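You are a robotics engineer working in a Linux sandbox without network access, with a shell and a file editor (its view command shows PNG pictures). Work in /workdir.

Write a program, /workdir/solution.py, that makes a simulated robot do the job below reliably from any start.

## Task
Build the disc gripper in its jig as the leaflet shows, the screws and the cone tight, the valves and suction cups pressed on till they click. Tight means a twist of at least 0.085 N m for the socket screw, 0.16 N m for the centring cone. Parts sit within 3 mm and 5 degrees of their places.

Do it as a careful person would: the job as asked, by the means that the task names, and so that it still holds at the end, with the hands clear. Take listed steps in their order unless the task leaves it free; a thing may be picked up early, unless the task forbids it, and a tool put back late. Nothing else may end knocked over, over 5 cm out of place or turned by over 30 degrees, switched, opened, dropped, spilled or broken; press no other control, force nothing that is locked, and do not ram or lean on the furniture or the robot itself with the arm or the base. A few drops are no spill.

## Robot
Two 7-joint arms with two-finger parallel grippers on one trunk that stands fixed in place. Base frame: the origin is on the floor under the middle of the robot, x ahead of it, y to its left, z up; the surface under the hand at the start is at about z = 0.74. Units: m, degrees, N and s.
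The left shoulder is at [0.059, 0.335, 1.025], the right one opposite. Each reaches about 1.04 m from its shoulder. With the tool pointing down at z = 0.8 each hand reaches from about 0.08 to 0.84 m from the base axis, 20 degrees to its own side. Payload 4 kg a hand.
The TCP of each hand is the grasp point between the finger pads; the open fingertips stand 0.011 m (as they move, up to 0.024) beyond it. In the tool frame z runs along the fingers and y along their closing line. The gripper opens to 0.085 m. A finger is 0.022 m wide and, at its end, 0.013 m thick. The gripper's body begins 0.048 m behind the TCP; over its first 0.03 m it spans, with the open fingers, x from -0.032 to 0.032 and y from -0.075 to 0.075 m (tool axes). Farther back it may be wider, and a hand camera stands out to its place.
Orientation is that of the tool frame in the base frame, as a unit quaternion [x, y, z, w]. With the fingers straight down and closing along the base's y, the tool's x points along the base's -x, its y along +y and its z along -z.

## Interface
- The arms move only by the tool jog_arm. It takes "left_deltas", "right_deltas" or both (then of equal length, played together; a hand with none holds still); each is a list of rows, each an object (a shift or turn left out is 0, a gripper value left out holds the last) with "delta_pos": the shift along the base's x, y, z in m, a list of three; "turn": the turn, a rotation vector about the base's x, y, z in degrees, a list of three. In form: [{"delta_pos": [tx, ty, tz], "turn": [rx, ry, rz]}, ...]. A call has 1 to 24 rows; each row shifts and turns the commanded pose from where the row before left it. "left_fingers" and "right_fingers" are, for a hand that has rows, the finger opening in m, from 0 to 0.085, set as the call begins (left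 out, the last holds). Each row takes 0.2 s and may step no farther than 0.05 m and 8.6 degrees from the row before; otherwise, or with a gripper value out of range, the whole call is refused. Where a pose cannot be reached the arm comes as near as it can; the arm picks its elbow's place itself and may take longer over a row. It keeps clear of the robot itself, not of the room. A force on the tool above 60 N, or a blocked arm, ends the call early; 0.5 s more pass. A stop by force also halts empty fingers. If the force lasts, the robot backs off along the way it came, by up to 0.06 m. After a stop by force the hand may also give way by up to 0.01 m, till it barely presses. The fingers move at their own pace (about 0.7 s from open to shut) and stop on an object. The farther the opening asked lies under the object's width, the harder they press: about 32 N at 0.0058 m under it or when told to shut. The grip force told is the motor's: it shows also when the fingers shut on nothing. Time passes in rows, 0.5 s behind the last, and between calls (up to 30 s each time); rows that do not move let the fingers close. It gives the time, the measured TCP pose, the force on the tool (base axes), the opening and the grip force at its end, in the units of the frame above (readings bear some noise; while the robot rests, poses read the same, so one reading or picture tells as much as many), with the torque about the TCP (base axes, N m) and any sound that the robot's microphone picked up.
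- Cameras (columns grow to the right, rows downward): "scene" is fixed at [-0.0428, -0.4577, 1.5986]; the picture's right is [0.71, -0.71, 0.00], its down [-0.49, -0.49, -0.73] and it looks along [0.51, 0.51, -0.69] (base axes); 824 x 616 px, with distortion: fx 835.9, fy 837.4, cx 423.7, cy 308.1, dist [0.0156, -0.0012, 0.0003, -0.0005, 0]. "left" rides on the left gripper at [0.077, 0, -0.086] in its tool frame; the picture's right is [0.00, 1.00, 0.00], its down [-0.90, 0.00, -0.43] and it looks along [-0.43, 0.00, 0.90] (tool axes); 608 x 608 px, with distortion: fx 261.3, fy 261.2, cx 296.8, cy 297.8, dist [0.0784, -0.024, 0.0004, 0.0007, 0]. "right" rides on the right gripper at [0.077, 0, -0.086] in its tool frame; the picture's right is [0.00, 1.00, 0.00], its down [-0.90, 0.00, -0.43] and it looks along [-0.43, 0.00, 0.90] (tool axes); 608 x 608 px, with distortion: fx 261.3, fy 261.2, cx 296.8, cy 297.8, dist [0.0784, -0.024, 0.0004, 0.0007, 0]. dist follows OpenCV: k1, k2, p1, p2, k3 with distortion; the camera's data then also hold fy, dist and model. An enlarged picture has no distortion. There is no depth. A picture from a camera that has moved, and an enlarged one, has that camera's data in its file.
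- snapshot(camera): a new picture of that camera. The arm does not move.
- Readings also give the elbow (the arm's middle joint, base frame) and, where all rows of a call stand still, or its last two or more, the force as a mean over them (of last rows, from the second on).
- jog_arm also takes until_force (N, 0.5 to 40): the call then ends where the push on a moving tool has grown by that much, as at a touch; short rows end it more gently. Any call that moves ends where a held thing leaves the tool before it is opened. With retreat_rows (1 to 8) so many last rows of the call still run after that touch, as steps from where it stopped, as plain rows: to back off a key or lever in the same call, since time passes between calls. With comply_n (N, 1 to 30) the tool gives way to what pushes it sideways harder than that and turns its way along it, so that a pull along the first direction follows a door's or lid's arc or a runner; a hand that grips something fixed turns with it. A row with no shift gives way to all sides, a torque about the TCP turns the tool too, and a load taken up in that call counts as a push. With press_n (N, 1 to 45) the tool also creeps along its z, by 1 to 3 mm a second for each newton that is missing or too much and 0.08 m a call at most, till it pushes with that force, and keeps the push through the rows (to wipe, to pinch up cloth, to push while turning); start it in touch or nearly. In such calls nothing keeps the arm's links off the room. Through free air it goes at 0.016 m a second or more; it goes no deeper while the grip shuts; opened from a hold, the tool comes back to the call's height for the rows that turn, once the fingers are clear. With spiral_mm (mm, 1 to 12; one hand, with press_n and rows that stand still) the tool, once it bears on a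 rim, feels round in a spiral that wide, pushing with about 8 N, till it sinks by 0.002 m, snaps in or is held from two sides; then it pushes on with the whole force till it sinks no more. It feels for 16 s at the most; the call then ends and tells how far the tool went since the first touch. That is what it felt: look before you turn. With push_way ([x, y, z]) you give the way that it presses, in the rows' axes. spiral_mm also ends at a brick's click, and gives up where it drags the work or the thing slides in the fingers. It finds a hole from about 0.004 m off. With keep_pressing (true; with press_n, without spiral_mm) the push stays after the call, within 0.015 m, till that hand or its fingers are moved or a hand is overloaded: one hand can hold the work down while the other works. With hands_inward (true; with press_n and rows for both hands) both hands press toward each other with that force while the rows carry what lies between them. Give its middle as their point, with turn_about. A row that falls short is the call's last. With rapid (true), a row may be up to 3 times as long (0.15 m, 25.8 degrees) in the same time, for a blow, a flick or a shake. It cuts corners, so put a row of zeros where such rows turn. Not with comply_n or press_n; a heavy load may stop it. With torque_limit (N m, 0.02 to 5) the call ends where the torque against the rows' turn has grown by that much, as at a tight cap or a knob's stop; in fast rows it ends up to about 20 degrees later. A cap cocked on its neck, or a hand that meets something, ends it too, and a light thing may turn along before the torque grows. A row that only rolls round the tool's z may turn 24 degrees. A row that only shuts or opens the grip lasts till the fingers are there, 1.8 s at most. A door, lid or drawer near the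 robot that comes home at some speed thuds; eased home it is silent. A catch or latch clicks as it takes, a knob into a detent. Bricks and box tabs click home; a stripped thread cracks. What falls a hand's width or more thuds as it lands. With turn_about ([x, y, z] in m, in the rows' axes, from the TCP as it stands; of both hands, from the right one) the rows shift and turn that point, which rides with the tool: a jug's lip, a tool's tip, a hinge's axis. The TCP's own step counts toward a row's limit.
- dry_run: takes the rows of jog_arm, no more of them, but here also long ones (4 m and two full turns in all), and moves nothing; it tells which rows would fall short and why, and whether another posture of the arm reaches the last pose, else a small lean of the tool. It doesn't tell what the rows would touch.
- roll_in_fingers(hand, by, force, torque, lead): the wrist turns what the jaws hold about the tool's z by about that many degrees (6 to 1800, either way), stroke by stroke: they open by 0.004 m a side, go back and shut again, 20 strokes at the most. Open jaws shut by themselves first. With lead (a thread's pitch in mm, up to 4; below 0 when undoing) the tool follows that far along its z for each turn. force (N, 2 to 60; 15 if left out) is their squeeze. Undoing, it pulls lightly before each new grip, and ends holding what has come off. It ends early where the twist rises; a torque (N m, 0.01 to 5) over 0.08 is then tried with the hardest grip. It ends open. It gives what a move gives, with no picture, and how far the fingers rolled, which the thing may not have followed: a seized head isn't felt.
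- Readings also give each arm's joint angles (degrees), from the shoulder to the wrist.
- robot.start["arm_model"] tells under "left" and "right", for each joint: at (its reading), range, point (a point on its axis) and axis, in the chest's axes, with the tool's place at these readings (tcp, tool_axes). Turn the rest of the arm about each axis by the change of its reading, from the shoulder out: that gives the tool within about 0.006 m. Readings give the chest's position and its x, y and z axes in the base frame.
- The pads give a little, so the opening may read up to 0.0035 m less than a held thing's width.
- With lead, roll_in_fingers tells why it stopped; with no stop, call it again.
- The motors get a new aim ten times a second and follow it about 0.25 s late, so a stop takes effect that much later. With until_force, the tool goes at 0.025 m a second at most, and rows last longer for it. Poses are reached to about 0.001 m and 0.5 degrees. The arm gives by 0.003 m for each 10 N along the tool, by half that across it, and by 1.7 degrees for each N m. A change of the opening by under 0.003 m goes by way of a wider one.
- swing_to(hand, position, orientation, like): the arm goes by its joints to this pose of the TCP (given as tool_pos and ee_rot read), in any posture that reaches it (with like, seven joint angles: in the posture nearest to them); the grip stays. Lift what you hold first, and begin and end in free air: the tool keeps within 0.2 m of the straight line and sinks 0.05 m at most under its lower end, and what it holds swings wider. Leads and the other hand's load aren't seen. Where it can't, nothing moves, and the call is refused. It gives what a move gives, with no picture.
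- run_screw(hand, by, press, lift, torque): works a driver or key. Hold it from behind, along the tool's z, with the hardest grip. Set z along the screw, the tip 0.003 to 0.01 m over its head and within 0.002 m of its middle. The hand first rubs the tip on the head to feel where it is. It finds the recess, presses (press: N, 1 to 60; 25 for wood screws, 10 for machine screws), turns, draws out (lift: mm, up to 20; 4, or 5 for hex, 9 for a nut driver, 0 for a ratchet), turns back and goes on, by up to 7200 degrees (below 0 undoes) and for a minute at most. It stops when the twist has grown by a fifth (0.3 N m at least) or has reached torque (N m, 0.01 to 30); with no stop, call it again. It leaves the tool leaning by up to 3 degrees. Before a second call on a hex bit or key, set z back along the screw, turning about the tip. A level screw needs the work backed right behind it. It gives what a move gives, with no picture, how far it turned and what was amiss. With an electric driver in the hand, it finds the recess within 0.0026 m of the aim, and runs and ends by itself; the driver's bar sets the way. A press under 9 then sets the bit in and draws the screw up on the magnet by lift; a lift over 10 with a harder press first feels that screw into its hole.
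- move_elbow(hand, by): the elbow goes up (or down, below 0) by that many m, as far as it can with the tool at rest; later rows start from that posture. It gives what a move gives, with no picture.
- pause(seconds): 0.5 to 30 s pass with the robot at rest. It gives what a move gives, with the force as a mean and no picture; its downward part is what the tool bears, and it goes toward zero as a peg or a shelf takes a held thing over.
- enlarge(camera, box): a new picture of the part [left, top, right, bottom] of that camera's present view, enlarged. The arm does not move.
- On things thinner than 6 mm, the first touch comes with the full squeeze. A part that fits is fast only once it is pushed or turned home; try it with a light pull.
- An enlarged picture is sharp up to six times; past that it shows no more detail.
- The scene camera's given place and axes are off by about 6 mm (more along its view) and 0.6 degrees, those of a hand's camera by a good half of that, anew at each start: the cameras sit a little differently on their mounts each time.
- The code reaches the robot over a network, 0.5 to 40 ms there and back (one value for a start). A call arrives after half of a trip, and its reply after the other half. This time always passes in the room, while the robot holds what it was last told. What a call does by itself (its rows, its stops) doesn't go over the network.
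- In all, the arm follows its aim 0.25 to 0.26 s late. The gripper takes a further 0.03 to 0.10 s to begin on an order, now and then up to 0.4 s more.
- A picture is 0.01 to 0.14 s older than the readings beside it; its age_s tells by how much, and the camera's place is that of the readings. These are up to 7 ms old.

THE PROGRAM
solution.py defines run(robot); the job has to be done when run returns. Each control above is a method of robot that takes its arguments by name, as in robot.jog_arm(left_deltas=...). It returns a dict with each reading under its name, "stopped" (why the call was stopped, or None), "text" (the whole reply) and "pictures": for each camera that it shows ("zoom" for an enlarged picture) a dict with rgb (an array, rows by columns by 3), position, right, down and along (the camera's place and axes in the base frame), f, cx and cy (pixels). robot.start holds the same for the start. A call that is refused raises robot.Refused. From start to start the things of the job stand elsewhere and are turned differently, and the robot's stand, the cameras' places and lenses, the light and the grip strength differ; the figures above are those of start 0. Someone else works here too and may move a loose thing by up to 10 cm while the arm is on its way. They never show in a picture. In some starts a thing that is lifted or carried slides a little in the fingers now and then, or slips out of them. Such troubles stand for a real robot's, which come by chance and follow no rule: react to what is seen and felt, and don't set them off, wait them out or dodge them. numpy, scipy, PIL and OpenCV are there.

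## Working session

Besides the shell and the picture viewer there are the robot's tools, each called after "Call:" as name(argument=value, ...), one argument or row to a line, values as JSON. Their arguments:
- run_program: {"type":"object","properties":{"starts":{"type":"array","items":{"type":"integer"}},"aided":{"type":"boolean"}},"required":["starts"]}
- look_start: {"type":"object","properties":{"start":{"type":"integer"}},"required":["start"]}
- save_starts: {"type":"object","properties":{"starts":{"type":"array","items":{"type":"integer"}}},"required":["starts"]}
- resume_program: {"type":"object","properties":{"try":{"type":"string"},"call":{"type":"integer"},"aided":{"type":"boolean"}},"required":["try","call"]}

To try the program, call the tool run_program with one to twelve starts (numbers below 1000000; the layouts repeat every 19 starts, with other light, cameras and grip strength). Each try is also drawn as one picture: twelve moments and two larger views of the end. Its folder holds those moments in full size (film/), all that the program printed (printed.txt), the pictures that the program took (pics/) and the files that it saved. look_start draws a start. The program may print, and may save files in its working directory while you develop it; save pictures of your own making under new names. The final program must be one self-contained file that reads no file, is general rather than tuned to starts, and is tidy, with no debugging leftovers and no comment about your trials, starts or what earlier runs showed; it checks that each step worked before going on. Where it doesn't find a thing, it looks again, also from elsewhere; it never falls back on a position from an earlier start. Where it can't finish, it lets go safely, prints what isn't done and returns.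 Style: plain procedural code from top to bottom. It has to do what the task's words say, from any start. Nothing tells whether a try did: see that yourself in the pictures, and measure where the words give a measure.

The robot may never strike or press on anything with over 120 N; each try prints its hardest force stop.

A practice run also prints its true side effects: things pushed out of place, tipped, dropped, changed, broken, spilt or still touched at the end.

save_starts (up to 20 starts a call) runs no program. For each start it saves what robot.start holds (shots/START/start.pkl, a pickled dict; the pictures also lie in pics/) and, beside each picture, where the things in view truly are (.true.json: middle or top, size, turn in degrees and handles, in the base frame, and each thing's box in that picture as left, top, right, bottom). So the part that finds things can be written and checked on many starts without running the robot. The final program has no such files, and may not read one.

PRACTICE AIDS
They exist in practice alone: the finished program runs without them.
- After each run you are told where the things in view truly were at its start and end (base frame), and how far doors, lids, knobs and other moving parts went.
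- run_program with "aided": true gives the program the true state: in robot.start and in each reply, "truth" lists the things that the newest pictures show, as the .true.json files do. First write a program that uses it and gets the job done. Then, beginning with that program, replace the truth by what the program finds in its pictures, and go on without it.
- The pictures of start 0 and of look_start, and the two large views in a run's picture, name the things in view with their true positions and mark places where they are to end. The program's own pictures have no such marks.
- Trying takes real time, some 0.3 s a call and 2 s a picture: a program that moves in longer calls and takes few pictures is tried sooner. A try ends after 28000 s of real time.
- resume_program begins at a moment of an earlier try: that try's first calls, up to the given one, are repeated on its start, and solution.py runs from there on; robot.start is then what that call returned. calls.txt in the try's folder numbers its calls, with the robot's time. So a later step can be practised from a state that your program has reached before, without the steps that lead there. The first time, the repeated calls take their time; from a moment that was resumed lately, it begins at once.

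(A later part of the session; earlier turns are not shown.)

```bash
cd /workdir && cat p_job.py
```

```text
# ---------------------------------------------------------------- choosing a grip

def open_width(width, margin=0.013):
    return min(width + margin, 0.083)


def strain(hand, *poses):
    """How far the arm is stretched or folded beyond what it does with ease."""
    return sum(max(0, stretch(hand, pose) - 0.67, 0.42 - stretch(hand, pose)) for pose in poses)


def grasps(kind, pose, lean):
    """Tool poses in which a hand may hold a part for setting it in, leaning about its closing line."""
    pinch = [0, 0, kind.hold - 0.014 + (0.0015 if lean else 0)]
    first, step = {"plate": (0, 90), "key": (90, 180)}.get(kind.name, (0, 15))
    return [pose @ tool_pose(pinch, yaw) @ pose_of(turn=rotation([0, lean, 0])) @ pose_of([0, 0, -0.014])
            for yaw in range(first, 360, step)]


def choices(job, part, poses, width, points):
    """The hands and grasps that reach the part, see it on the way there, and have room among the points.

    After a mishap their worth varies a little, so that the next attempt differs.
    """
    for grasp in poses:
        hover = backed_off(grasp)
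        hands = [hand for hand in job.hands if within_reach(hand, grasp, hover)]
        if not hands or not in_sight(points, hover, middle_of(part)):
            continue
        room = clearance(points, grasp, open_width(width))
        if room > LEAST_ROOM and lean_of(grasp) < 175:
            way = [backed_off(grasp, HOVER / 2)] + [shifted(hover, UP * rise) for rise in (0, 0.03, 0.06)]
            room = min(room, *(clearance(points, pose, open_width(width)) for pose in way))
        for hand in hands if room > LEAST_ROOM else ():
            worth = (min(room, 0.003) + 0.2 * min(room, 0.012) - 0.03 * strain(hand, grasp)
                     + 0.0004 * job.mishaps * job.dice.random())
            yield SimpleNamespace(part=part, hand=hand, grasp=grasp, width=width, room=room, worth=worth)


def viewpoint(kind, release):
    """Where the hand stops on its way to the release, to see both its part and the seat."""
    height = max(kind.gap, 0.055) if kind.back else kind.gap
    return shifted(release, UP * height - unit(release[:3, 0] * [1, 1, 0]) * kind.back)


def releases(hand, kind, grip, target, points, step):
    """The tool poses in which the hand can set its part on the target, with the room that each leaves; best first."""
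    options = []
    points = apart_from(points, kind, target)
    for yaw in range(0, 360, step):
        pose = target @ upright([0, 0, 0], yaw) @ inverse(grip)
        if within_reach(hand, pose, viewpoint(kind, pose)):
            room = clearance(points, pose, open_width(kind.width, 0.008))
            options.append((min(room, 0.004) + 0.1 * min(room, 0.015) - 0.01 * strain(hand, pose)
                            - 3e-6 * abs(abs(wrist_roll(hand, pose)) - 100), room, pose))
    return [option[1:] for option in sorted(options, key=lambda option: -option[0])]


def best_release(hand, kind, grip, target, points):
    return (releases(hand, kind, grip, target, points, kind.repeat or 15) or [(-np.inf, None)])[0]


def plan(job, parts, targets, leans):
    """The choice that leaves the most room for taking a part and for setting it on a target, with the least lean."""
    options = []
    ends = obstacles(job, *parts)
    for lean in leans:
        for part in (part for part in parts if is_standing(part) or part.kind.name == "plate"):
            kind, known = part.kind, {}
            for choice in choices(job, part, grasps(kind, part.pose, lean), kind.width, surroundings(job, part)):
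                hand = choice.hand
                if kind.repeat or hand.side not in known:
                    known[hand.side] = [best_release(hand, kind, inverse(choice.grasp) @ part.pose, target, ends)
                                        for target in targets]
                room, release = max(known[hand.side], key=lambda option: option[0])
                if release is not None:
                    choice.room = min(choice.room, room)
                    choice.worth += (min(room, 0.003) + 0.1 * min(room, 0.012) - 0.03 * strain(hand, release)
                                     - 1e-4 * abs(lean)
                                     - 3e-6 * abs(tool_yaw(hand, release) - tool_yaw(hand, choice.grasp)))
                    options.append(choice)
        if any(option.room > 0.002 for option in options):
            break
    return max(options, key=lambda option: option.worth, default=None)


def ways_to_rest(kind, grip):
    """The poses, over the origin, in which a leaning hand can set down a part that it holds so; most upright first."""
    leans = np.arange(-40, 58)
    turns = DOWN @ rotation(np.outer(leans, [0, 1, 0])) @ grip[:3, :3]
    tilts = np.degrees(np.arccos(np.clip(turns[:, 2, 2], -1, 1)))
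    nearest = [(rest, np.argmin(np.abs(tilts - rest) + 0.1 * np.abs(leans))) for rest in kind.rests]
    ways = [turns[index] if rest else np.eye(3) for rest, index in nearest if abs(tilts[index] - rest) < 4.5]
    return [resting(kind, np.zeros(3), turn) for turn in ways + [DOWN @ grip[:3, :3]]]


def holds_of(part, turn):
    """Tool poses with this turn whose pads lie well on the part's band, and touch no floor here or when setting down.

    Gives for each the pose, the part's width, how deep the band lies in the pads, and the tilt that it can be left in.
    """
    kind = part.kind
    band = transform(part.pose, np.outer(np.linspace(*kind.band, 9), UP))
    across = (transform(part.pose, kind.points) - band[4]) @ turn[:, 1]
    width, tip = np.ptp(across), fingertip(np.ptp(across))
    offsets = np.array(list(product(range(-12, 13), [-(across.min() + across.max()) / 2 / MM], range(25)))) * MM
    x, _, z = np.moveaxis(offsets[:, None] + (band - band[4]) @ turn, -1, 0)
    depths = np.clip(np.minimum(0.011 - np.abs(x), tip - z), 0, 0.003).mean(1)
    places = band[4] - offsets @ turn.T
    corners = places[:, None] + np.array([(-0.011, 0, tip), (0.011, 0, tip)]) @ turn.T
    rest = ways_to_rest(kind, pose_of(turn=turn.T) @ part.pose)[0]
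    heights = np.minimum(corners[..., 2] - part.level, transform(rest @ inverse(part.pose), corners)[..., 2])
    depths[heights.min(1) < 0.0008] = -1
    best = {np.argmax(depths - 0.1 * np.abs(offsets[:, 0] - aside) - 0.02 * np.abs(offsets[:, 2] - tip + 0.01))
            for aside in (0, -0.007, 0.007)}
    return [(pose_of(places[index], turn), width, depths[index] - 0.1 * abs(offsets[index, 0]), lean_of(rest))
            for index in best if depths[index] > 0.001]


def best_hold(job, part):
    """The choice by which a part in any pose can be taken away and left most nearly upright."""
    if part.kind.name == "plate":
        return None
    tilt, points, options = lean_of(part.pose), surroundings(job, part), []
    heading = np.degrees(np.arctan2(part.pose[1, 2], part.pose[0, 2]))
    step = 15 if abs(tilt - 90) > 80 else 90 if abs(tilt - 90) < 5 and part.kind.radius < 0.015 else 180
    for yaw, lean in product(heading + np.arange(0, 360, step), STEEP_LEANS):
        for grasp, width, depth, left in holds_of(part, rotation([0, 0, yaw]) @ DOWN @ rotation([0, lean, 0])):
            for choice in choices(job, part, [grasp], width, points):
                choice.left = left
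                choice.worth += depth - 1e-4 * left - 2e-5 * abs(lean)
                options.append(choice)
    return max(options, key=lambda option: option.worth, default=None)


def finished_work(job):
    """Points on the plate, the cone and the cups as they will stand over the jig."""
    plate = named(job, "jig")[0].pose @ upright(UP * 0.063)
    placed = [("plate", (0, 0, 0)), ("cone", (0, 0, 8))] + [("cup", (*at, 30)) for at in POSTS]
    return np.vstack([transform(plate, KINDS[name].points + np.multiply(at, MM)) for name, at in placed])


def free_spot(job, part):
    """A place on the bench, well clear of other things, that both hands reach."""
    free = job.ground.copy()
    cells = np.round((np.vstack([obstacles(job, part), finished_work(job)]) - BENCH[0, 0])[:, :2] / CELL).astype(int)
    free[tuple(np.clip(cells, 0, np.array(free.shape) - 1).T)] = False
    room = ndimage.distance_transform_edt(free) * CELL
    far = np.max([np.linalg.norm(BENCH[..., :2] - hand.shoulder[:2], axis=-1) for hand in job.hands], 0)
    worth = np.minimum(room, part.kind.radius + 0.07) - 0.3 * np.maximum(far - 0.62, 0) - 0.01 * far
    return upright(BENCH[np.unravel_index(worth.argmax(), worth.shape)])


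# ---------------------------------------------------------------- picking up and setting in

def reach_down(job, hand, part, grasp):
    """Brings the open fingers round the part. Close over a floor, they feel for it to get their height right."""
    gap = pad_height(grasp, hand.opening) - part.level
    move(job, hand, backed_off(grasp), rest=0)
    if move(job, hand, shifted(grasp, UP * max(0.004 - gap, 0)), until_force=6, rest=0):
        raise lost(job, part, "is in the way of the fingers")
    if gap < 0.013 and part.kind.name != "plate":
        if move(job, hand, shifted(grasp, -UP * (gap + 0.004)), step=0.001, until_force=3):
            move(job, hand, shifted(hand.pose, UP * gap), rest=0)
        else:
            move(job, hand, grasp, rest=0)


def pick(job, choice):
    """Lifts the chosen part. A doubtful one is only looked at, as the choice may then be another."""
    hand, part, grasp = choice.hand, choice.part, choice.grasp
    travel(job, hand, backed_off(grasp), open_width(choice.width))
    if part.doubtful:
        look_over(job, hand, part)
        return
    grip = inverse(grasp) @ part.pose
    if is_standing(part):
        if not measure(job, hand, part):
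            raise lost(job, part, "is not where it was")
        grasp = upright(part.pose[:3, 3], yaw_of(part.pose)) @ inverse(grip)
    reach_down(job, hand, part, grasp)
    if abs(set_fingers(job, hand, 0) - choice.width) > 0.004:
        set_fingers(job, hand, open_width(choice.width))
        raise lost(job, part, "is not between the fingers")
    hand.part, hand.grip, hand.width, part.racked = part, grip, choice.width, False
    lifted = shifted(hand.pose, UP * 0.004)
    move(job, hand, lifted, backed_off(lifted, HOVER - 0.004), step=0.012)


def line_up(job, hand, support, seats):
    """Brings the held part over one of the seats (poses in the support's frame), by what the camera shows of both.

    Gives that seat and the tool pose in which the part sits in it.
    """
    kind, points = hand.part.kind, obstacles(job)
    if kind.name == "key":
        see_handle(job, hand)
    options = [(*best_release(hand, kind, hand.grip, support.pose @ seat, points), seat) for seat in seats]
    _, release, seat = max(options, key=lambda option: option[0])
    if release is None:
        raise Trouble(f"the {kind.name} cannot reach its place in this grip")
    seated = inverse(support.pose) @ release @ hand.grip
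    travel(job, hand, viewpoint(kind, release))
    if not (see_key(job, hand) if kind.name == "key" else measure_grip(job, hand)):
        raise Trouble(f"the {kind.name} has shifted in the fingers")
    if not measure(job, hand, support):
        raise Trouble(f"the {support.kind.name} is not seen")
    release = support.pose @ seated @ inverse(hand.grip)
    move(job, hand, at_height(release, hand.pose[2, 3]), shifted(release, UP * kind.gap), step=0.015)
    if support.kind.name == "plate" and measure(job, hand, support, strict=True):
        release = support.pose @ seated @ inverse(hand.grip)
        move(job, hand, shifted(release, UP * kind.gap), rest=0)
    return seat, release


def lower(job, hand, release):
    """Lowers the held part into its seat, feeling round for the opening if it bears on the rim."""
    kind = hand.part.kind
    move(job, hand, shifted(release, -UP * 0.004), step=0.002, until_force=4 if kind.radius < 0.02 else 8)
    if hand.pose[2, 3] - release[2, 3] > kind.entry or kind.name == "screw":
        move(job, hand, rest=3, press_n=8, spiral_mm=4, push_way=[0, 0, -1])
    if hand.pose[2, 3] - release[2, 3] > kind.entry:
        raise Trouble(f"the {kind.name} does not go in")


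def let_go(job, hand, pose):
    """Leaves the held part in the pose and draws the hand back."""
    part, hand.part = hand.part, None
    part.pose = pose
    set_fingers(job, hand, max(hand.opening, open_width(hand.width, 0.008)))
    move(job, hand, backed_off(hand.pose), step=0.015)
    return part


def check_seated(job, hand, part, support):
    """Makes sure that a part that was let go stands where it was put, if need be by a look from elsewhere."""
    place, slack = part.pose, {"key": 0.009, "screw": 0.003}.get(part.kind.name, 0.004)
    for attempt in range(3):
        if attempt:
            yaw = tool_yaw(hand, hand.pose) - np.sign(wrist_roll(hand, hand.pose)) * 50
            travel(job, hand, drawn_in(hand, tool_pose(hand.pose[:3, 3] + UP * 0.015, yaw), np.inf))
            seat = inverse(support.pose) @ place
            measure(job, hand, support)
            part.pose = place = support.pose @ seat
        if measure(job, hand, part) and (np.abs(difference(part.pose, place)[:3]) < [slack, slack, 0.003]).all():
            return
        part.pose = place
    raise lost(job, part, "does not stand where it was put")


def put_key_back(job, hand):
    rack = named(job, "rack")[0]
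    _, release = line_up(job, hand, rack, [KEY_HOME])
    lower(job, hand, release)
    key = let_go(job, hand, release @ hand.grip)
    key.racked, key.level = True, TABLE + RACK_TOP
    check_seated(job, hand, key, rack)


def release_on_bench(job, hand):
    """A tool pose that leaves the held part on a free spot: upright, or else so that the next grip can right it."""
    part, fallback = hand.part, None
    spot, points = free_spot(job, part), obstacles(job)
    for rest in ways_to_rest(part.kind, hand.grip):
        for room, release in releases(hand, part.kind, hand.grip @ inverse(rest), spot, points, 15)[:8]:
            if room > 0.003:
                left = Thing(part.kind, release @ hand.grip)
                sequel = None if is_standing(left) else best_hold(job, left)
                if is_standing(left) or sequel and sequel.left < lean_of(left.pose) - 30:
                    return release
                fallback = release if fallback is None else fallback
    if fallback is None:
        raise Trouble(f"there is no place to put the {part.kind.name} down")
    return fallback


def put_down(job, hand):
    """Leaves the held thing on a free spot of the bench, or the key in its tube."""
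    if hand.part.kind.name == "key":
        return put_key_back(job, hand)
    release = release_on_bench(job, hand)
    travel(job, hand, shifted(release, UP * 0.025))
    move(job, hand, shifted(release, -UP * 0.006), step=0.002, until_force=4)
    part = let_go(job, hand, release @ hand.grip)
    part.level = TABLE
    look_over(job, hand, part)
    part.doubtful = not is_standing(part)


def shift_part(job, part):
    """Makes one move toward having the part stand on a free spot. If it is hemmed in, a neighbour goes first."""
< truncated lines 294-301 >
... pick(job, choice)
            return empty_hands(job)
    raise GiveUp(f"no hand can get at a {part.kind.name}")


def empty_hands(job):
    for hand in job.hands:
        if hand.part:
            put_down(job, hand)


def stands_badly(job, part):
    """Whether the part has fallen over, lies on the work, or stands where the finished work would shut it in."""
    if part.level > TABLE or not is_standing(part):
        return True
    kind, work = part.kind, finished_work(job)
    if kind.name in ("block", "plate") or np.linalg.norm(work - part.pose[:3, 3], axis=1).min() > 0.12:
        return False
    poses = [grasp for lean in LEANS for grasp in grasps(kind, part.pose, lean)]
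    points = np.vstack([surroundings(job, part), work])
    return not any(choice.room > 0.002 for choice in choices(job, part, poses, kind.width, points))


def tidy_up(job):
    for _ in range(20):
        part = next((thing for thing in job.things if is_loose(thing) and stands_badly(job, thing)), None)
        if part is None:
            return
        shift_part(job, part)
    raise GiveUp("a part cannot be stood up")


def fetch(job, name, targets, leans=LEANS):
    """Gives a hand that holds a part of this kind in a grip that suits one of the targets.

    A part that no hand can take straight there is first put down where both reach it.
    """
    for _ in range(10):
        for hand in job.hands:
            if hand.part:
                return hand
        parts = [thing for thing in named(job, name) if not thing.mounted]
        choice = plan(job, parts, targets, leans)
        if choice:
            pick(job, choice)
        else:
            shift_part(job, parts[0])
    raise GiveUp(f"no hand can bring the {name} to its place")


# ---------------------------------------------------------------- the key

def tip_of(hand):
    return transform(hand.pose, hand.grip[:3, 3])


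def hold_tip_at(hand, tip):
    """Notes where the key's tip is in the tool frame. The key swivels about the middle of its handle."""
    axis = unit(np.array([0, 0, tip[2] - KEY_LENGTH]) - tip)
    hand.grip = pose_of(tip, rotation(np.degrees(np.cross(hand.grip[:3, 2], axis))) @ hand.grip[:3, :3])


def see_tip(hand, view, reach):
    """Corrects the place of the key's tip in the hand, across the fingers. Tells whether it was seen."""
    first = search(view, KEY_TIP, [hand.pose @ pose_of(hand.grip[:3, 3])], reach)
    seen, share = refine_from_round(view, KEY_TIP, first, 0.0013, [0.001, 0.001, 1e-5, 0.3, 0.3, 0.3])
    if share >= 0.6:
        hold_tip_at(hand, transform(inverse(hand.pose), seen[:3, 3]))
    return share >= 0.6


def see_key(job, hand):
    return see_handle(job, hand) | see_tip(hand, view_of(job, hand, tip_of(hand), 0.02), 0.008)


def key_at(hand, tip, yaw):
    """The tool pose that has the key upright with its tip at the point; at full stretch it leans toward the shoulder."""
    turn = rotation([0, 0, yaw]) @ DOWN @ rotation(np.degrees(np.cross(hand.grip[:3, 2], -UP)))
    inward = unit(np.cross(UP, hand.shoulder - tip))
    for lean in np.arange(0, 8, 0.25):
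        pose = pose_of(tip, rotation(inward * lean) @ turn) @ pose_of(-hand.grip[:3, 3])
        if stretch(hand, shifted(pose, UP * 0.01)) < ARM_LENGTH:
            break
    return pose


def yaw_for(hand, point, roll):
    """The tool's yaw that has the wrist at this roll over the point."""
    return roll + bearing(hand, point) + 160 * hand.sign


def gauge_key(job, hand, plate, screw):
    """Sets the key's tip lightly on a bare place of the plate beside the screw, to learn where it is in the hand.

    Tells whether the key sits well enough to work with.
    """
    see_handle(job, hand)
    if hand.grip[2, 3] > 0.115 or abs(hand.grip[0, 3]) > 0.012:
        return False
    outward = unit(transform(inverse(plate.pose), screw.pose[:3, 3]) * [1, 1, 0])
    place = rotation([0, 0, 45]) @ outward * 0.029 + UP * 0.008
    yaw = yaw_for(hand, plate.pose[:3, 3], 120)
    travel(job, hand, key_at(hand, transform(plate.pose, place) + UP * 0.035, yaw))
    if not measure(job, hand, plate):
        raise Trouble("the plate is not seen")
    if not see_tip(hand, view_of(job, hand, tip_of(hand), 0.025), 0.015):
        return False
    move(job, hand, key_at(hand, transform(plate.pose, place) + UP * 0.02, yaw), step=0.006, rest=0)
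    if not move(job, hand, key_at(hand, transform(plate.pose, place) - UP * 0.012, yaw), step=0.002, until_force=4):
        raise Trouble("the key's tip touches nothing")
    measure(job, hand, plate)
    sight = tip_of(hand) - transform(hand.pose, hand.mount[:3, 3])
    tip = tip_of(hand) + sight * (transform(plate.pose, place)[2] - tip_of(hand)[2]) / sight[2]
    hold_tip_at(hand, transform(inverse(hand.pose), tip))
    move(job, hand, key_at(hand, tip + UP * 0.02, yaw), step=0.01, rest=0)
    return True


def head_of(screw):
    return transform(screw.pose, [0, 0, 0.0219])


def recess_yaw(view, head):
    """The direction of a corner of the recess, from how far its dark reaches out along the rim that faces the camera."""
    sight = head - view["pose"][:3, 3]
    angles = np.arctan2(sight[1], sight[0]) + np.radians(np.arange(-90, 90, 2))
    rays = np.stack([np.cos(angles), np.sin(angles), 0 * angles], 1)
    pixels = project(view, head + MM * (rays[:, None] * np.linspace(2.4, 3.1, 8)[:, None] - 0.5 * UP)).astype(np.float32)
    dark = -np.log(cv2.remap(view["rgb"], pixels[..., 0], pixels[..., 1], cv2.INTER_LINEAR).mean(2) + 8).mean(1)
    dark -= ndimage.uniform_filter1d(dark, 30)
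    return np.degrees(np.angle((dark * np.hanning(len(dark)) * np.exp(6j * angles)).sum())) / 6


def see_head(view, screw):
    """Corrects the screw's place and turn from a picture of its head."""
    pose = search(view, SCREW_HEAD, [screw.pose], 0.004)
    pose, _ = refine_from_round(view, SCREW_HEAD, pose, 0.0007, [0.001, 0.001, 1e-5, 0.01, 0.01, 0.01])
    pose = upright(pose[:3, 3], recess_yaw(view, transform(pose, [0, 0, 0.0219])))
    pose, share = refine_from_round(view, SCREW_HEAD + HEXAGON, pose, 0.0003, [0.001, 0.001, 1e-5, 0.01, 0.01, 1])
    if share < 0.4:
        raise Trouble("the screw's head is not seen")
    screw.pose = upright(pose[:3, 3], recess_yaw(view, transform(pose, [0, 0, 0.0219])))


def aim_key(job, hand, screw):
    """Looks at key and recess. Gives the tool's yaw in which they are alike, with the wrist wound back."""
    first = yaw_for(hand, head_of(screw), 130)
    for _ in range(3):
        yaw = first + wrap(yaw_of(screw.pose) + 30 - first, 60)
        move(job, hand, key_at(hand, head_of(screw) + UP * 0.004, yaw) @ pose_of([-0.008, 0, 0]), step=0.01, rest=2)
        touches = job.reply[hand.side + "_force"][2] > 3
        view, before = view_of(job, hand, head_of(screw), 0.02), tip_of(hand)
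        if touches or not see_tip(hand, view, 0.006) or np.linalg.norm(tip_of(hand) - before) > 0.0015:
            raise Trouble("the key has shifted in the fingers")
        see_head(view, screw)
        twist = wrap(yaw_of(screw.pose) + 30 - yaw, 60)
        if abs(twist) < 12:
            break
    return yaw + twist


def engage(job, hand, screw):
    """Puts the key's tip into the screw's recess. How hard it then bears tells whether it went in."""
    for _ in range(5):
        yaw = aim_key(job, hand, screw)
        move(job, hand, key_at(hand, head_of(screw) + UP * 0.003, yaw), step=0.004)
        move(job, hand, shifted(hand.pose, -UP * (0.003 + RECESS + 2 * GIVE)), step=0.0015, rest=4)
        push = job.reply[hand.side + "_force"][2]
        if push < 6:
            screw.pose = shifted(screw.pose, UP * (push - 2) * GIVE / 2)
            return
        rise = max(0, (push - 2) * GIVE - RECESS)
        screw.pose = shifted(screw.pose, UP * rise)
        move(job, hand, shifted(hand.pose, UP * (0.009 + rise)), step=0.003, rest=0)
    raise Trouble("the key finds no recess")


def turn_key(job, hand, angle, **options):
    """Turns the key about its shaft and follows the thread. Tells whether the twist has stopped it."""
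    tip, axis = tip_of(hand), (hand.pose @ hand.grip)[:3, 2]
    poses = [pose_of(tip + axis * LEAD * turn / 360, rotation(axis * turn)) @ pose_of(-tip) @ hand.pose
             for turn in np.linspace(0, angle, int(abs(angle) / 7.5) + 2)[1:]]
    return move(job, hand, *poses, **options)


def pull_up(job, hand):
    """Turns the key on by small steps. Tells whether the screw has come tight."""
    for _ in range(14):
        if wrist_roll(hand, hand.pose) > -165:
            turn_key(job, hand, -2.5, rest=3)
            if job.reply[hand.side + "_wrist_torque"][2] >= SCREW_TORQUE:
                return True
    return False


# ---------------------------------------------------------------- the steps of the leaflet

def set_in(job, name, support, seats, fasten=None, leans=LEANS):
    """Sets one part of this kind into one of the seats, which is then taken off the list."""
    job.seats = [Thing(KINDS[name], support.pose @ seat, support.pose[2, 3] + max(seat[2, 3], 0.008)) for seat in seats]
    hand = fetch(job, name, [thing.pose for thing in job.seats], leans)
    seat, release = line_up(job, hand, support, seats)
    job.clicked = False
    lower(job, hand, release)
    if fasten:
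        fasten(job, hand)
    part = let_go(job, hand, release @ hand.grip)
    if fasten is not press_home:
        check_seated(job, hand, part, support)
    part.mounted, job.seats = True, []
    seats[:] = [other for other in seats if other is not seat]


def press_home(job, hand):
    """Presses the held part down, harder and harder, till it clicks."""
    for force in (12, 20, 30, 40):
        if not job.clicked:
            move(job, hand, rest=8, press_n=force, push_way=[0, 0, -1])
    if not job.clicked:
        raise Trouble(f"the {hand.part.kind.name} does not click home")


def spin_tight(job, hand):
    """Screws the held cone down with the fingers."""
    for _ in range(6):
        reply = command(job, hand, "roll_in_fingers", hand=hand.side, by=1800, force=15, torque=CONE_TORQUE, lead=1.0)
        if "torque" in (reply["stopped"] or ""):
            return
    let_go(job, hand, hand.pose @ hand.grip)
    raise GiveUp("the cone does not come tight")


def tighten(job, plate, screw):
    """Drives the screw down with the key, stroke by stroke, till it is tight."""
    hand = fetch(job, "key", [named(job, "key")[0].pose], (0,))
    if not gauge_key(job, hand, plate, screw):
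        put_down(job, hand)
        raise Trouble("the key needs a fresh grip")
    for _ in range(14):
        engage(job, hand, screw)
        start = wrist_roll(hand, hand.pose)
        tight = turn_key(job, hand, -150 - start, torque_limit=0.1) and pull_up(job, hand)
        turned = wrist_roll(hand, hand.pose) - start
        screw.pose = screw.pose @ upright(UP * LEAD * turned / 360, turned)
        screw.pose = at_height(screw.pose, max(screw.pose[2, 3], plate.pose[2, 3] - 0.0085))
        turn_key(job, hand, 4, rest=0)
        move(job, hand, shifted(hand.pose, UP * 0.01), step=0.003, rest=0)
        if tight:
            if screw.pose[2, 3] > plate.pose[2, 3] - 0.005:
                raise GiveUp("a screw has seized before its head is down")
            return
    raise Trouble("the screw does not come tight")


def lift_clear(job):
    for hand in job.hands:
        if hand.pose[2, 3] < 0.95:
            move(job, hand, backed_off(hand.pose, 0.02), drawn_in(hand, backed_off(hand.pose), np.inf), step=0.012)


def recover(job):
    """Gets the hands clear and, unless the work with the key just goes on, has every loose part found and standing."""
    lift_clear(job)
    if missing(job) or not any(hand.part in named(job, "key") for hand in job.hands):
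        empty_hands(job)
        look_again(job)
        tidy_up(job)


def insist(job, step, *arguments):
    """Runs a step. After a mishap it recovers and runs the step again."""
    for job.mishaps in range(12):
        try:
            if job.mishaps:
                recover(job)
            return step(job, *arguments)
        except Trouble as trouble:
            print(f"Trying again, as {trouble}.")
    raise GiveUp("a step keeps failing")


def fill(job, name, support, places, height, fasten=None, leans=LEANS):
    seats = [upright(np.r_[place, height] * MM) for place in places]
    while seats:
        insist(job, set_in, name, named(job, support)[0], seats, fasten, leans)


def get_ready(job):
    for hand in job.hands:
        move(job, hand, parked(hand), fingers=0.03)
        calibrate(job, hand)
    survey(job)


def mount_screws(job):
    block, plate = named(job, "block")[0], named(job, "plate")[0]
    threads = transform(inverse(plate.pose) @ block.pose, [(-0.019, 0, 0), (0.019, 0, 0)])[:, :2] / MM
    fill(job, "screw", "plate", [min(spokes(19), key=lambda at: np.linalg.norm(at - thread)) for thread in threads], -1.7)
    for screw in named(job, "screw"):
        insist(job, tighten, plate, screw)
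    insist(job, empty_hands)


def stand_down(job):
    """Puts down whatever a hand still holds, and parks both hands."""
    for hand in job.hands:
        for _ in range(3):
            try:
                lift_clear(job)
                if hand.part:
                    put_down(job, hand)
                travel(job, hand, parked(hand))
                break
            except Trouble as trouble:
                print(f"While clearing the hands, {trouble}.")


STEPS = [
    ("find the parts", lambda job: insist(job, get_ready)),
    ("make room round the jig", lambda job: insist(job, tidy_up)),
    ("set the block into the jig", lambda job: insist(job, set_in, "block", named(job, "jig")[0], [upright(UP * 0.025, 90)])),
    ("set the plate on the block", lambda job: fill(job, "plate", "block", [(0, 0)], 38)),
    ("screw the plate down and put the key back", mount_screws),
    ("screw the cone on", lambda job: fill(job, "cone", "plate", [(0, 0)], 8, spin_tight, (0,))),
    ("press the valves on", lambda job: fill(job, "valve", "plate", NIPPLES, 8, press_home)),
    ("set the springs on the posts", lambda job: fill(job, "spring", "plate", POSTS, 8)),
    ("press the cups on", lambda job: fill(job, "cup", "plate", POSTS, 30, press_home))]


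def run(robot):
    job = SimpleNamespace(robot=robot, reply=robot.start, things=[], seats=[], wall=np.zeros((0, 3)),
                          clicked=False, mishaps=0, dice=np.random.default_rng(0),
                          ground=np.zeros(BENCH.shape[:2], bool), last_seen=np.array([0.55, 0, TABLE]),
                          hands=[new_hand(robot.start, side) for side in ("left", "right")])
    for done, (_, step) in enumerate(STEPS):
        try:
            step(job)
        except GiveUp as reason:
            print(f"Stopped, as {reason}. Still to do: " + "; ".join(what for what, _ in STEPS[done:]) + ".")
            break
    stand_down(job)
```

```bash
cd /workdir && sed -n 288,305p p_job.py && cat p_parts.py p_arm.py
```

```text
    look_over(job, hand, part)
    part.doubtful = not is_standing(part)


def shift_part(job, part):
    """Makes one move toward having the part stand on a free spot. If it is hemmed in, a neighbour goes first."""
    def distance(thing):
        return np.linalg.norm(thing.pose[:2, 3] - part.pose[:2, 3]) - thing.kind.radius

    near = sorted((thing for thing in job.things if thing is not part and is_loose(thing)), key=distance)
    for thing in [part] + [thing for thing in near if distance(thing) < 0.1]:
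        choice = plan(job, [thing], [free_spot(job, thing)], LEANS) or best_hold(job, thing)
        if choice:
            pick(job, choice)
            return empty_hands(job)
    raise GiveUp(f"no hand can get at a {part.kind.name}")




JIG = [pocket(oblong(25.1, 37.1), 41), prism(oblong(56.2, 68.3), 26, 41, "top"),
       prism(oblong(78.3, 98.2), 0, 26, "top"), prism(oblong(23.3, 145.9), 0, 7.2, "top"),
       hole(4.4, 10.1, (0, 62)), hole(4.4, 10.1, (0, -62))]
RACK = [lathe([(11.9, 33), (11.9, 60.3)], rings=[1]), hole(4.7, 60.3), prism(oblong(40, 159, (0, 44.5)), 0, 33, "top"),
        prism(oblong(23.2, 202, (0, 44.5)), 0, 6, "top"), hole(4.6, 9, (0, -46.8)), hole(4.6, 9, (0, 135.8)),
        hole(3.25, 33, (0, 64.5)), hole(3.25, 33, (0, 104.5))]
HANDLE = rounded_box((16, 69.4, 20.4), (0, 0, 107), 5.5)
KEY = [HANDLE, prism(oblong(15, 68), 98, 116, ""), lathe([(2.6, 0.6), (2.6, 97)], rings=[0])]
TIP_CORNERS = np.c_[spokes(2.85, -90, 6)[:4], np.full(4, -0.15)]
KEY_TIP = [strokes(*zip(TIP_CORNERS, TIP_CORNERS[1:]), pieces=16), strokes(*zip(TIP_CORNERS, TIP_CORNERS - [0, 0, 6]))]
BLOCK = ([lathe([(28.05, 17.8), (28.05, 38)]), prism(oblong(36, 24), 0, 16, "")]
         + [peg(3, 38, 50.4, at, 1.07) for at in spokes(19.05, 90, 2)]
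         + [hole(2.93, 38, at) for at in spokes(19.05, 0, 2)])
PLATE_OUTLINE = [rotation([0, 0, 45 + 90 * quarter])[:2, :2] @ corner for quarter in range(4)
                 for corner in [(24.05, -24.05), (32, -11.05), (74, -11.05), (81.8, -7.8), (85, 0), (81.8, 7.8),
                                (74, 11.05), (32, 11.05)]]
NIPPLES, POSTS = spokes(45, 45), spokes(74, 45)
PLATE = ([prism(PLATE_OUTLINE, 0, 8, "top"), peg(3.45, 8, 21.8, (0, 0), 0.5)] + [hole(3.27, 8, at) for at in spokes(19)]
         + [peg(2.93, 8, 17.5, at, 0.7) for at in NIPPLES] + [peg(3.95, 8, 38.4, at) for at in POSTS])
SCREW = [lathe([(3.05, 0), (3.05, 15.86), (4.88, 15.86), (4.88, 21.5), (4.63, 21.9)], rings=[2, 4]), hole(3.28, 21.9)]
SCREW_HEAD = [lathe([(4.88, 15.86), (4.88, 21.5), (4.63, 21.9)], rings=[1, 2]), hole(3.28, 21.9)]
HEXAGON = [strokes(*zip(*(np.c_[spokes(2.95, first, 6), np.full(6, 21.4)] for first in (0, 60))), pieces=4)]
CONE = [lathe([(11, 0), (11, 17.8), (18.78, 17.8), (18.78, 30), (18.16, 31.1), (5.47, 48.55)], rings=[2, 4, 5])]
VALVE = [lathe([(7, 1), (7, 10.85), (7.53, 11.15), (7.53, 23.2), (6.76, 24.4)], rings=[0, 2, 4])]
SPRING = [lathe([(6.6, 1.5), (6.6, 21.35)]), hole(5.12, 21.65)]
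CUP = [lathe([(8, 0), (8, 9.5), (12.53, 12.5), (8.3, 16.3), (13, 21.95), (12.7, 22.4), (5.2, 16.25)], rings=[0, 2, 4]),
       hole(4.2, 16.55)]


def kind_of(name, drawing, tint, count, repeat=0, match=0.6, rests=(0,), **lengths):
    """What the program knows of one kind of thing.

    repeat: the turn after which it looks the same (0 if round).
    match: the share of its edges that a picture must show for it to count as seen.
    rests: the tilts of its axis in which it may come to lie. bare: how much of its foot lacks the tint.
    width: across the grip. band: the stretch of its axis with that width. hold: the TCP's height over its foot.
    gap: how high over its seat it is lined up. back: how far the hand steps back there to see past it.
    entry: if it bears higher than this over its seat, it has missed the opening.
    """
    lengths = {name: np.multiply(length, MM) for name, length in {"back": 0, "bare": 0, **lengths}.items()}
    points = np.unique(np.vstack([np.zeros(3), *slices_of(drawing, 12)]).round(2), axis=0) * MM
    return SimpleNamespace(name=name, drawing=drawing, points=points, tint=tint, count=count, repeat=repeat,
                           match=match, rests=rests, **lengths)


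KINDS = {kind.name: kind for kind in [
    kind_of("jig", JIG, "grey", 1, 180, 0.5, radius=75, height=40),
    kind_of("rack", RACK, "grey", 1, 360, 0.5, radius=60, height=60),
    kind_of("key", KEY, "orange", 1, 360, 0.3, (0, 87), radius=36, height=117, bare=97,
            width=16, band=(99, 115), hold=101, gap=55, entry=20),
    kind_of("block", BLOCK, "blue", 1, 180, 0.6, (0, 60, 90, 156), radius=28, height=50,
            width=56, band=(18, 38), hold=41, gap=24, back=35, entry=8),
    kind_of("plate", PLATE, "grey", 1, 90, 0.5, (0, 10, 20, 30), radius=85, height=38,
            width=68, hold=19.5, gap=20, back=40, entry=6),
    kind_of("screw", SCREW, "grey", 2, 0, 0.35, (0, 83, 180), radius=5, height=22,
            width=10, band=(16, 22), hold=35.5, gap=18, back=50, entry=4.5),
    kind_of("cone", CONE, "grey", 1, 0, 0.5, (0, 66, 90, 126), radius=19, height=48,
            width=37, band=(18, 30), hold=36, gap=22, back=50, entry=9),
    kind_of("valve", VALVE, "red", 4, 0, 0.5, (0, 90, 180), radius=7.5, height=24, bare=11,
            width=14.8, band=(11, 24), hold=29, gap=17, back=55, entry=6),
    kind_of("spring", SPRING, "grey", 4, 0, 0.33, (0, 90), radius=7, height=22,
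            width=13.7, band=(3, 21), hold=28, gap=37, back=50, entry=8),
    kind_of("cup", CUP, "orange", 4, 0, 0.5, (0, 70, 88, 180), radius=13, height=22,
            width=25, band=(12, 22), hold=29, gap=18, back=50, entry=6)]}
RACK_TOP = 0.033
KEY_HOME = upright([0, 0, 0.025])
IN_RACK = [("key", KEY_HOME), ("screw", upright([0, 0.0645, 0.024])), ("screw", upright([0, 0.1045, 0.024]))]


# ---------------------------------------------------------------- moving the arms

TABLE = 0.74
DOWN = rotation([0, 180, 0])
CAMERA_MOUNT = pose_of([0.0766, 0, -0.0866], rotation([0, -25.5, 0]) @ rotation([0, 0, 90]))
LENS = np.array([[261.3, 0, 296.8], [0, 261.2, 297.8], [0, 0, 1]])
DISTORTION = np.array([0.0784, -0.024, 0.0004, 0.0007, 0])
WRIST_TO_TCP = 0.3095
ARM_LENGTH = 0.724
HOVER = 0.045
LEANS = (0, 12, -12, 24, -24)
STEEP_LEANS = (0, 15, -15, 35, -35, 45, 55)
LEAST_ROOM = 0.0007
GIVE = 0.00055
KEY_LENGTH = 0.107
RECESS = 0.0043
LEAD = 0.001
SCREW_TORQUE = 0.16
CONE_TORQUE = 0.25


class Trouble(Exception):
    """A step did not go as planned, and may be tried again."""


class GiveUp(Exception):
    """The job cannot be finished."""


def lost(job, part, what):
    """Strikes the part off the list of known things, so that it is looked for again. Gives the trouble to raise."""
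    job.things.remove(part)
    job.last_seen = part.pose[:3, 3]
    for thing in job.things:
        if is_loose(thing) and np.linalg.norm(thing.pose[:2, 3] - job.last_seen[:2]) < part.kind.radius + 0.08:
            thing.doubtful = True
    return Trouble(f"the {part.kind.name} {what}")


def tool_pose(position, yaw, lean=(0, 0, 0)):
    return pose_of(position, rotation(lean) @ rotation([0, 0, yaw]) @ DOWN)


def tool_lean(pose):
    return unit(np.cross(-UP, pose[:3, 2])) * (180 - lean_of(pose))


def wrist_of(pose):
    return pose[:3, 3] - WRIST_TO_TCP * pose[:3, 2]


def bearing(hand, position):
    return np.degrees(np.arctan2(position[1] - hand.shoulder[1], position[0] - hand.shoulder[0]))


def wrist_roll(hand, pose):
    """How far the tool is turned from the middle of the wrist's travel."""
    yaw = yaw_of(pose_of(turn=rotation(-tool_lean(pose)) @ pose[:3, :3]))
    return wrap(yaw - bearing(hand, wrist_of(pose)) - 160 * hand.sign)


def tool_yaw(hand, pose):
    """The tool's yaw, counted on through the wrist's travel."""
    return wrist_roll(hand, pose) + bearing(hand, wrist_of(pose)) + 160 * hand.sign


def stretch(hand, pose):
    return np.linalg.norm(wrist_of(pose) - hand.shoulder)


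def read_pose(reply, side):
    return pose_of(reply[side + "_tool_pos"], Rotation.from_quat(reply[side + "_ee_rot"]).as_matrix())


def new_hand(reply, side):
    """pose: where the hand was sent. readings: how many readings that belief rests on."""
    sign = 1 if side == "left" else -1
    return SimpleNamespace(side=side, sign=sign, shoulder=np.array([0.06, 0.33 * sign, 1.025]), mount=CAMERA_MOUNT,
                           pose=read_pose(reply, side), readings=0,
                           opening=reply[side + "_opening"], part=None, grip=None, width=0)


def blend_in(hand, reading):
    """Weighs a noisy reading against where the hand was sent."""
    change = difference(reading, hand.pose)
    far_off = np.linalg.norm(change[:3]) > 4.5 * MM or np.linalg.norm(change[3:]) > 1.5
    hand.readings = 1 if far_off else hand.readings + 1
    hand.pose = nudged(hand.pose, change / np.repeat([hand.readings, min(hand.readings, 2)], 3))


def command(job, hand, control, moves=True, /, **arguments):
    """Runs one of the robot's controls and takes in the hand's readings."""
    try:
        reply = job.reply = getattr(job.robot, control)(**arguments)
    except job.robot.Refused as refusal:
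        hand.pose, hand.readings = read_pose(job.reply, hand.side), 0
        raise Trouble(f"the robot refused a move: {refusal}")
    reading = read_pose(reply, hand.side)
    if "until_force" in arguments and "row's line" in reply["text"]:
        hand.pose, hand.readings = at_height(hand.pose, reading[2, 3]), 1
    elif reply["stopped"] or control != "jog_arm" or "press_n" in arguments or "out of reach" in reply["text"]:
        hand.pose, hand.readings = reading, 0
    elif moves and np.linalg.norm(reply[hand.side + "_force"]) < 3:
        blend_in(hand, reading)
    hand.opening = reply[hand.side + "_opening"]
    job.clicked |= "snap" in reply["text"]
    if hand.part and (hand.opening < hand.width - 0.005 or "left the tool" in reply["text"]):
        part, hand.part = hand.part, None
        part.pose = hand.pose @ hand.grip
        raise lost(job, part, "has slipped from the fingers")
    return reply


def poses_between(hand, start, end, shares):
    yaws = tool_yaw(hand, start), tool_yaw(hand, end)
    if np.linalg.norm(difference(end, start)[3:]) < 20 and abs(wrist_roll(hand, start)) > 170:
        yaws = yaws[0], yaws[0] + wrap(yaws[1] - yaws[0])
    return [tool_pose((1 - s) * start[:3, 3] + s * end[:3, 3], (1 - s) * yaws[0] + s * yaws[1],
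                      (1 - s) * tool_lean(start) + s * tool_lean(end)) for s in shares]


def rows_through(hand, corners, step):
    """Rows that lead through the poses, easing in and out of each leg, rounded as the robot rounds them."""
    poses = [hand.pose]
    for end in corners:
        sketch = poses_between(hand, poses[-1], end, np.linspace(0, 1, 5))
        legs = np.array([difference(b, a) for a, b in zip(sketch, sketch[1:])])
        size = 4 * max(np.linalg.norm(legs[:, :3], axis=1).max() / step, np.linalg.norm(legs[:, 3:], axis=1).max() / 8)
        count = int(np.ceil(size))
        paces = np.r_[0.5, np.ones(count - 1), 0.5] if count > 2 else np.ones(count)
        poses += poses_between(hand, poses[-1], end, np.cumsum(paces) / max(paces.sum(), 1))
    rows, reached = [], hand.pose
    for pose in poses[1:]:
        change = difference(pose, reached)
        rows.append(np.r_[change[:3].round(4), change[3:].round(1)])
        reached = nudged(reached, rows[-1])
    return rows


def move(job, hand, *corners, step=0.035, fingers=None, rest=1, **options):
    """Moves through the poses in straight lines. Tells whether a touch that it felt for has stopped it."""
    changes = rows_through(hand, corners, step) + [np.zeros(6)] * rest
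    if fingers is not None:
        options[hand.side + "_fingers"] = float(fingers)
    for first in range(0, len(changes), 24):
        batch = changes[first:first + 24]
        for change in batch:
            hand.pose = nudged(hand.pose, change)
        options[hand.side + "_deltas"] = [{"delta_pos": c[:3].tolist(), "turn": c[3:].tolist()} for c in batch]
        if command(job, hand, "jog_arm", np.any(batch), **options)["stopped"]:
            if not options.keys() & {"until_force", "press_n", "torque_limit"}:
                raise Trouble(f"the {hand.side} arm was stopped: {job.reply['stopped']}")
            return True
    return False


def set_fingers(job, hand, opening):
    move(job, hand, fingers=opening, rest=5)
    return hand.opening


# ---------------------------------------------------------------- looking with a hand's camera

def enlarged(job, hand, box):
    """What a picture shows is measured from the hand's pose, so later readings may hardly change that pose."""
    hand.readings = max(hand.readings, 20)
    picture = job.robot.enlarge(camera=hand.side, box=[int(round(v)) for v in box])["pictures"]["zoom"]
    return {"rgb": np.asarray(picture["rgb"]), "f": picture["f"], "centre": np.array([picture["cx"], picture["cy"]]),
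            "pose": hand.pose @ hand.mount}


def view_of(job, hand, point, radius):
    """An enlarged picture of what lies within the radius of the point."""
    local = transform(inverse(hand.pose @ hand.mount), point)
    pixel = cv2.projectPoints(local[None], np.zeros(3), np.zeros(3), LENS, DISTORTION)[0].ravel()
    half = np.clip(LENS[0, 0] * radius / local[2], 50, 300)
    u, v = np.clip(pixel, half, 608 - half)
    return enlarged(job, hand, (u - half, v - half, u + half, v + half))


def pad_edges(opening):
    """The sharp edges of both finger pads, in the tool frame (mm)."""
    ends = []
    for side in (-1, 1):
        face, joint, back = (side * (opening / 2 + depth) for depth in (0.08, 1.66, 6.72))
        ends += [((11, y, -12.7), (11, y, 18)) for y in (face, joint, back)]
        ends += [((11, face, -13.7), (11, back, -13.7)), ((10, face, -13.7), (-10, face, -13.7)),
                 ((-11, face, -13.7), (-11, joint + side, -13.7)), ((-11, face, -12.7), (-11, face, 18)),
                 ((10, face + side / 2, 21.96), (10, back - side / 2, 21.96))]
    return [strokes(*ends)]


def calibrate(job, hand):
    """Finds how the camera really sits on the hand, from a picture of the hand's own pads."""
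    set_fingers(job, hand, 0.03)
    view = view_of(job, hand, transform(hand.pose, [0, 0, 0.003]), 0.029)
    view["pose"] = CAMERA_MOUNT
    pads = pad_edges(30.26)
    depths = [pose_of(CAMERA_MOUNT[:3, 2] * depth * MM) for depth in range(-12, 13)]
    seen, share = refine(view, pads, search(view, pads, depths, 0.009, level=False), [0.003] * 3 + [0.5] * 3)
    if share > 0.8:
        hand.mount = pose_of(turn=rotation([0, -0.12, 0])) @ inverse(seen) @ CAMERA_MOUNT
    return share > 0.8
```

```bash
cd /workdir && cat p_plan.py p_draw.py
```

```text
# ---------------------------------------------------------------- keeping clear of things

def fingertip(opening):
    """How far the fingertips stand beyond the TCP."""
    return (24 - 13 * (min(opening, 0.085) / 0.085) ** 2.8) * MM


def hand_boxes(opening):
    """The hand as boxes that reach up without end: x from, x to, half the width, lowest z (tool frame)."""
    half = opening / MM / 2
    return MM * np.array([(-11, 11, half + 13, fingertip(opening) / MM), (-11, 11, half + 17, 0),
                          (-20, 20, half + 33, -16), (-20, 20, 77, -34), (-32, 32, 77, -46), (-57, 101, 22, -76),
                          (-38, 38, 77, -76), (-57, 84, 48, -135)])


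def hand_shapes(opening):
    """The hand as a drawing, for what it hides from its camera."""
    half = opening / MM / 2
    sides = [(22, half, half + 7, -16, fingertip(opening) / MM), (22, half + 7, half + 18, -40, fingertip(opening) / MM - 7),
             (36, half + 8, half + 36, -45, -14), (40, 0.5 * half + 2, 77, -100, -32)]
    return [prism(oblong(40, 80), -100, -46)] + [
        prism(oblong(size, outer - inner, (0, side * (inner + outer) / 2)), bottom, top)
        for size, inner, outer, bottom, top in sides for side in (-1, 1)]


def pad_height(pose, opening):
    """The height of the pads' lowest corner."""
    return transform(pose, [(x, 0, fingertip(opening)) for x in (-0.011, 0.011)])[:, 2].min()


def obstacles(job, *left_out):
    left_out = [*left_out, *(hand.part for hand in job.hands)]
    return np.vstack([job.wall] + [transform(thing.pose, thing.kind.points) for thing in job.things if thing not in left_out])


def apart_from(points, kind, pose):
    """The points, less those of the pin or the hole that a part in this pose sits on."""
    return points[np.linalg.norm(points[:, :2] - pose[:2, 3], axis=1) > min(kind.radius, 0.03) + 0.001]


def surroundings(job, part):
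    """What a hand must keep clear of when it takes the part."""
    points = obstacles(job, part)
    points = points[points[:, 2] > part.level + 0.002]
    return apart_from(points, part.kind, part.pose) if part.level > TABLE else points


def clearance(points, pose, opening, part=None, grip=None):
    """The least distance from the hand, and the part in it, to the points."""
    local = transform(inverse(pose), points[np.abs(points[:, :2] - pose[:2, 3]).max(1) < 0.25])
    boxes = hand_boxes(opening)
    if part is not None:
        x, y, z = transform(grip, part.kind.points).T
        boxes = np.vstack([boxes, (x.min(), x.max(), np.abs(y).max(), z.max())])
    x, y, z = local.T[:, :, None]
    gaps = np.stack([np.maximum(boxes[:, 0] - x, x - boxes[:, 1]), np.abs(y) - boxes[:, 2], z - boxes[:, 3]])
    return (np.linalg.norm(np.maximum(gaps, 0), axis=0) + np.minimum(gaps.max(0), 0)).min(initial=0.05)


def in_sight(points, pose, point):
    """Whether the camera of a hand in this pose has a free view of the point."""
    line = transform(pose, CAMERA_MOUNT[:3, 3]) - point
    along = (points - point) @ unit(line)
    aside = np.linalg.norm(points - point - along[:, None] * unit(line), axis=1)
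    return not np.any((along > 0.03) & (along < np.linalg.norm(line)) & (aside < 0.013))


def within_reach(hand, *poses):
    return all(0.27 < stretch(hand, pose) < ARM_LENGTH and abs(wrist_roll(hand, pose)) < 152 and wrist_of(pose)[0] > 0.2
               for pose in poses)


def backed_off(pose, distance=HOVER):
    """The pose drawn back from its work: straight up, or along the fingers if they lean far."""
    return shifted(pose, distance * (UP if lean_of(pose) > 150 else -pose[:3, 2]))


def drawn_in(hand, pose, x_limit):
    """The pose, brought toward the shoulder till it is within reach and no farther ahead than x_limit."""
    inward = unit((hand.shoulder - pose[:3, 3]) * [1, 1, 0]) * 0.005
    for _ in range(60):
        if stretch(hand, pose) > ARM_LENGTH or pose[0, 3] > x_limit:
            pose = shifted(pose, inward)
    return pose


def route(job, hand, target, opening):
    """Corners of a low path to the target that passes over all that stands on the bench."""
    points = obstacles(job)
    carried = transform(hand.grip, hand.part.kind.points) if hand.part else np.zeros((1, 3))
    lowest = TABLE + 0.06 + max(fingertip(0), *(-(carried @ pose[2, :3]).min() for pose in (hand.pose, target)))
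    best = (-np.inf, None)
    for height in lowest + np.arange(0, 0.2, 0.012):
        for x_limit in (np.inf, job.wall[:, 0].min(initial=9) - 0.13):
            ends = [at_height(pose, max(height, pose[2, 3])) for pose in (hand.pose, target)]
            corners = [drawn_in(hand, ends[0], np.inf), drawn_in(hand, ends[0], x_limit),
                       drawn_in(hand, ends[1], x_limit), drawn_in(hand, ends[1], np.inf)]
            room = np.inf
            for start, end in zip(corners, corners[1:]):
                count = int(np.linalg.norm(end[:3, 3] - start[:3, 3]) / 0.02
                            + abs(tool_yaw(hand, end) - tool_yaw(hand, start)) / 12) + 2
                for pose in poses_between(hand, start, end, np.linspace(0, 1, count)):
                    room = min(room, clearance(points, pose, opening, hand.part, hand.grip))
            if room > best[0] + 0.002:
                best = (room, corners + [target])
            if best[0] > 0.012:
                return best[1]
    return best[1]


def restore_posture(job, hand):
    """Brings an arm whose elbow has strayed back to its usual posture, in free air."""
    move(job, hand, at_height(drawn_in(hand, at_height(hand.pose, 1.02), 0.45), 1.02))
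    pose = tool_pose([0.42, 0.3 * hand.sign, 1.05], 30 * hand.sign)
    usual = [-5, 20, -30, 95, 10, 70, 120] if hand.side == "left" else [-30, 25, -55, 95, 22, 72, 150]
    command(job, hand, "swing_to", hand=hand.side, position=pose[:3, 3].tolist(),
            orientation=Rotation.from_matrix(pose[:3, :3]).as_quat().tolist(), like=usual)


def travel(job, hand, target, fingers=None):
    """Takes the hand to the target, after the other hand has made room."""
    for other in job.hands:
        if other is not hand and np.linalg.norm(other.pose[:3, 3] - parked(other)[:3, 3]) > 0.02 \
                and np.abs(parked(hand) - target).max() > 1e-6:
            travel(job, other, parked(other))
    if hand.part is None and lean_of(hand.pose) > 150 and job.reply[hand.side + "_joint angles"][5] < 0:
        restore_posture(job, hand)
    for _ in range(2):
        opening = hand.opening if fingers is None else max(hand.opening, fingers)
        corners = route(job, hand, target, opening)
        if fingers is not None and clearance(obstacles(job), hand.pose, opening) < 0.005:
            move(job, hand, corners[0], rest=0)
        move(job, hand, *corners, fingers=fingers, step=0.025 if hand.part else 0.04)
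        miss = difference(hand.pose, target)
        if np.linalg.norm(miss[:3]) < 0.006 and np.linalg.norm(miss[3:]) < 1.5:
            return
        restore_posture(job, hand)
    raise Trouble(f"the {hand.side} arm does not reach {target[:3, 3].round(3)}")


def parked(hand):
    return tool_pose([0.33, 0.47 * hand.sign, 0.98], 75 * hand.sign)

# ---------------------------------------------------------------- drawings of the parts (mm)

def stencil(polygon):
    """A raster of the polygon's inside, for quick tests of what a solid hides."""
    polygon = np.asarray(polygon, float)
    cell = max(0.1, np.ptp(polygon, axis=0).max() / 600)
    low = polygon.min(0) - 3 * cell
    width, height = (np.ptp(polygon, axis=0) / cell).astype(int) + 7
    mask = np.zeros((height, width), np.uint8)
    cv2.fillPoly(mask, [np.round((polygon - low) / cell).astype(np.int32)], 1)
    return cv2.erode(mask, np.ones((5, 5), np.uint8)) > 0, low, cell


def lathe(profile, at=(0, 0), rings=None):
    """A turned solid from (radius, z) points, bottom up; rings lists the points that show as edges."""
    profile = np.array(profile, float)
    section = np.vstack([profile, profile[::-1] * [-1, 1]])
    return {"profile": profile, "at": np.array(at, float), "stencil": stencil(section),
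            "rings": profile if rings is None else profile[list(rings)]}


def prism(corners, bottom, top, edges="top bottom sides"):
    return {"corners": np.array(corners, float), "bottom": bottom, "top": top, "edges": edges,
            "stencil": stencil(corners)}


def oblong(size_x, size_y, at=(0, 0)):
    return np.array([(1, 1), (-1, 1), (-1, -1), (1, -1)]) * [size_x / 2, size_y / 2] + at


def hole(radius, z, at=(0, 0)):
    return {"rings": np.array([(radius, z)], float), "at": np.array(at, float)}


def pocket(corners, z):
    return {"corners": np.array(corners, float), "bottom": z, "top": z, "edges": "top"}


def spokes(radius, first=0, count=4):
    angles = np.radians(first + np.arange(count) * 360 / count)
    return radius * np.stack([np.cos(angles), np.sin(angles)], 1)


def peg(radius, bottom, top, at, chamfer=1.0):
    return lathe([(radius, bottom), (radius, top - chamfer), (radius - chamfer, top)], at, rings=[2])


def strokes(*ends, pieces=1):
    """Straight edges, each of which counts at least as many times as it has pieces."""
    marks = [np.linspace(a, b, pieces + 1) for a, b in ends]
    return {"lines": [line for points in marks for line in zip(points, points[1:])]}


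def rounded_box(size, middle, radius):
    """A box with rounded edges, of which only the outline shows."""
    signs = np.array([(x, y, z) for x in (-1, 1) for y in (-1, 1) for z in (-1, 1)])
    bulges = radius * unit(np.array([(x, y, z) for x in (0, 1) for y in (0, 1) for z in (0, 1)][1:], float))
    return {"hull": (signs[:, None] * (np.array(size) / 2 - radius + bulges)).reshape(-1, 3) + middle}


def slices_of(drawing, spacing):
    """Level outlines that together fill the drawing's solids."""
    slices = []
    for shape in drawing:
        if "profile" in shape:
            for a, b in zip(shape["profile"], shape["profile"][1:]):
                slices += [np.c_[shape["at"] + spokes(radius, 0, 16), np.full(16, z)]
                           for radius, z in np.linspace(a, b, int(abs(b[1] - a[1]) / spacing) + 2)]
        elif "stencil" in shape:
            outline = np.vstack([np.linspace(a, b, int(np.linalg.norm(b - a) / 5) + 1, endpoint=False)
                                 for a, b in zip(shape["corners"], np.roll(shape["corners"], -1, 0))])
            levels = np.linspace(shape["bottom"], shape["top"], int((shape["top"] - shape["bottom"]) / spacing) + 2)
            slices += [np.c_[outline, np.full(len(outline), z)] for z in levels]
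    return slices
```

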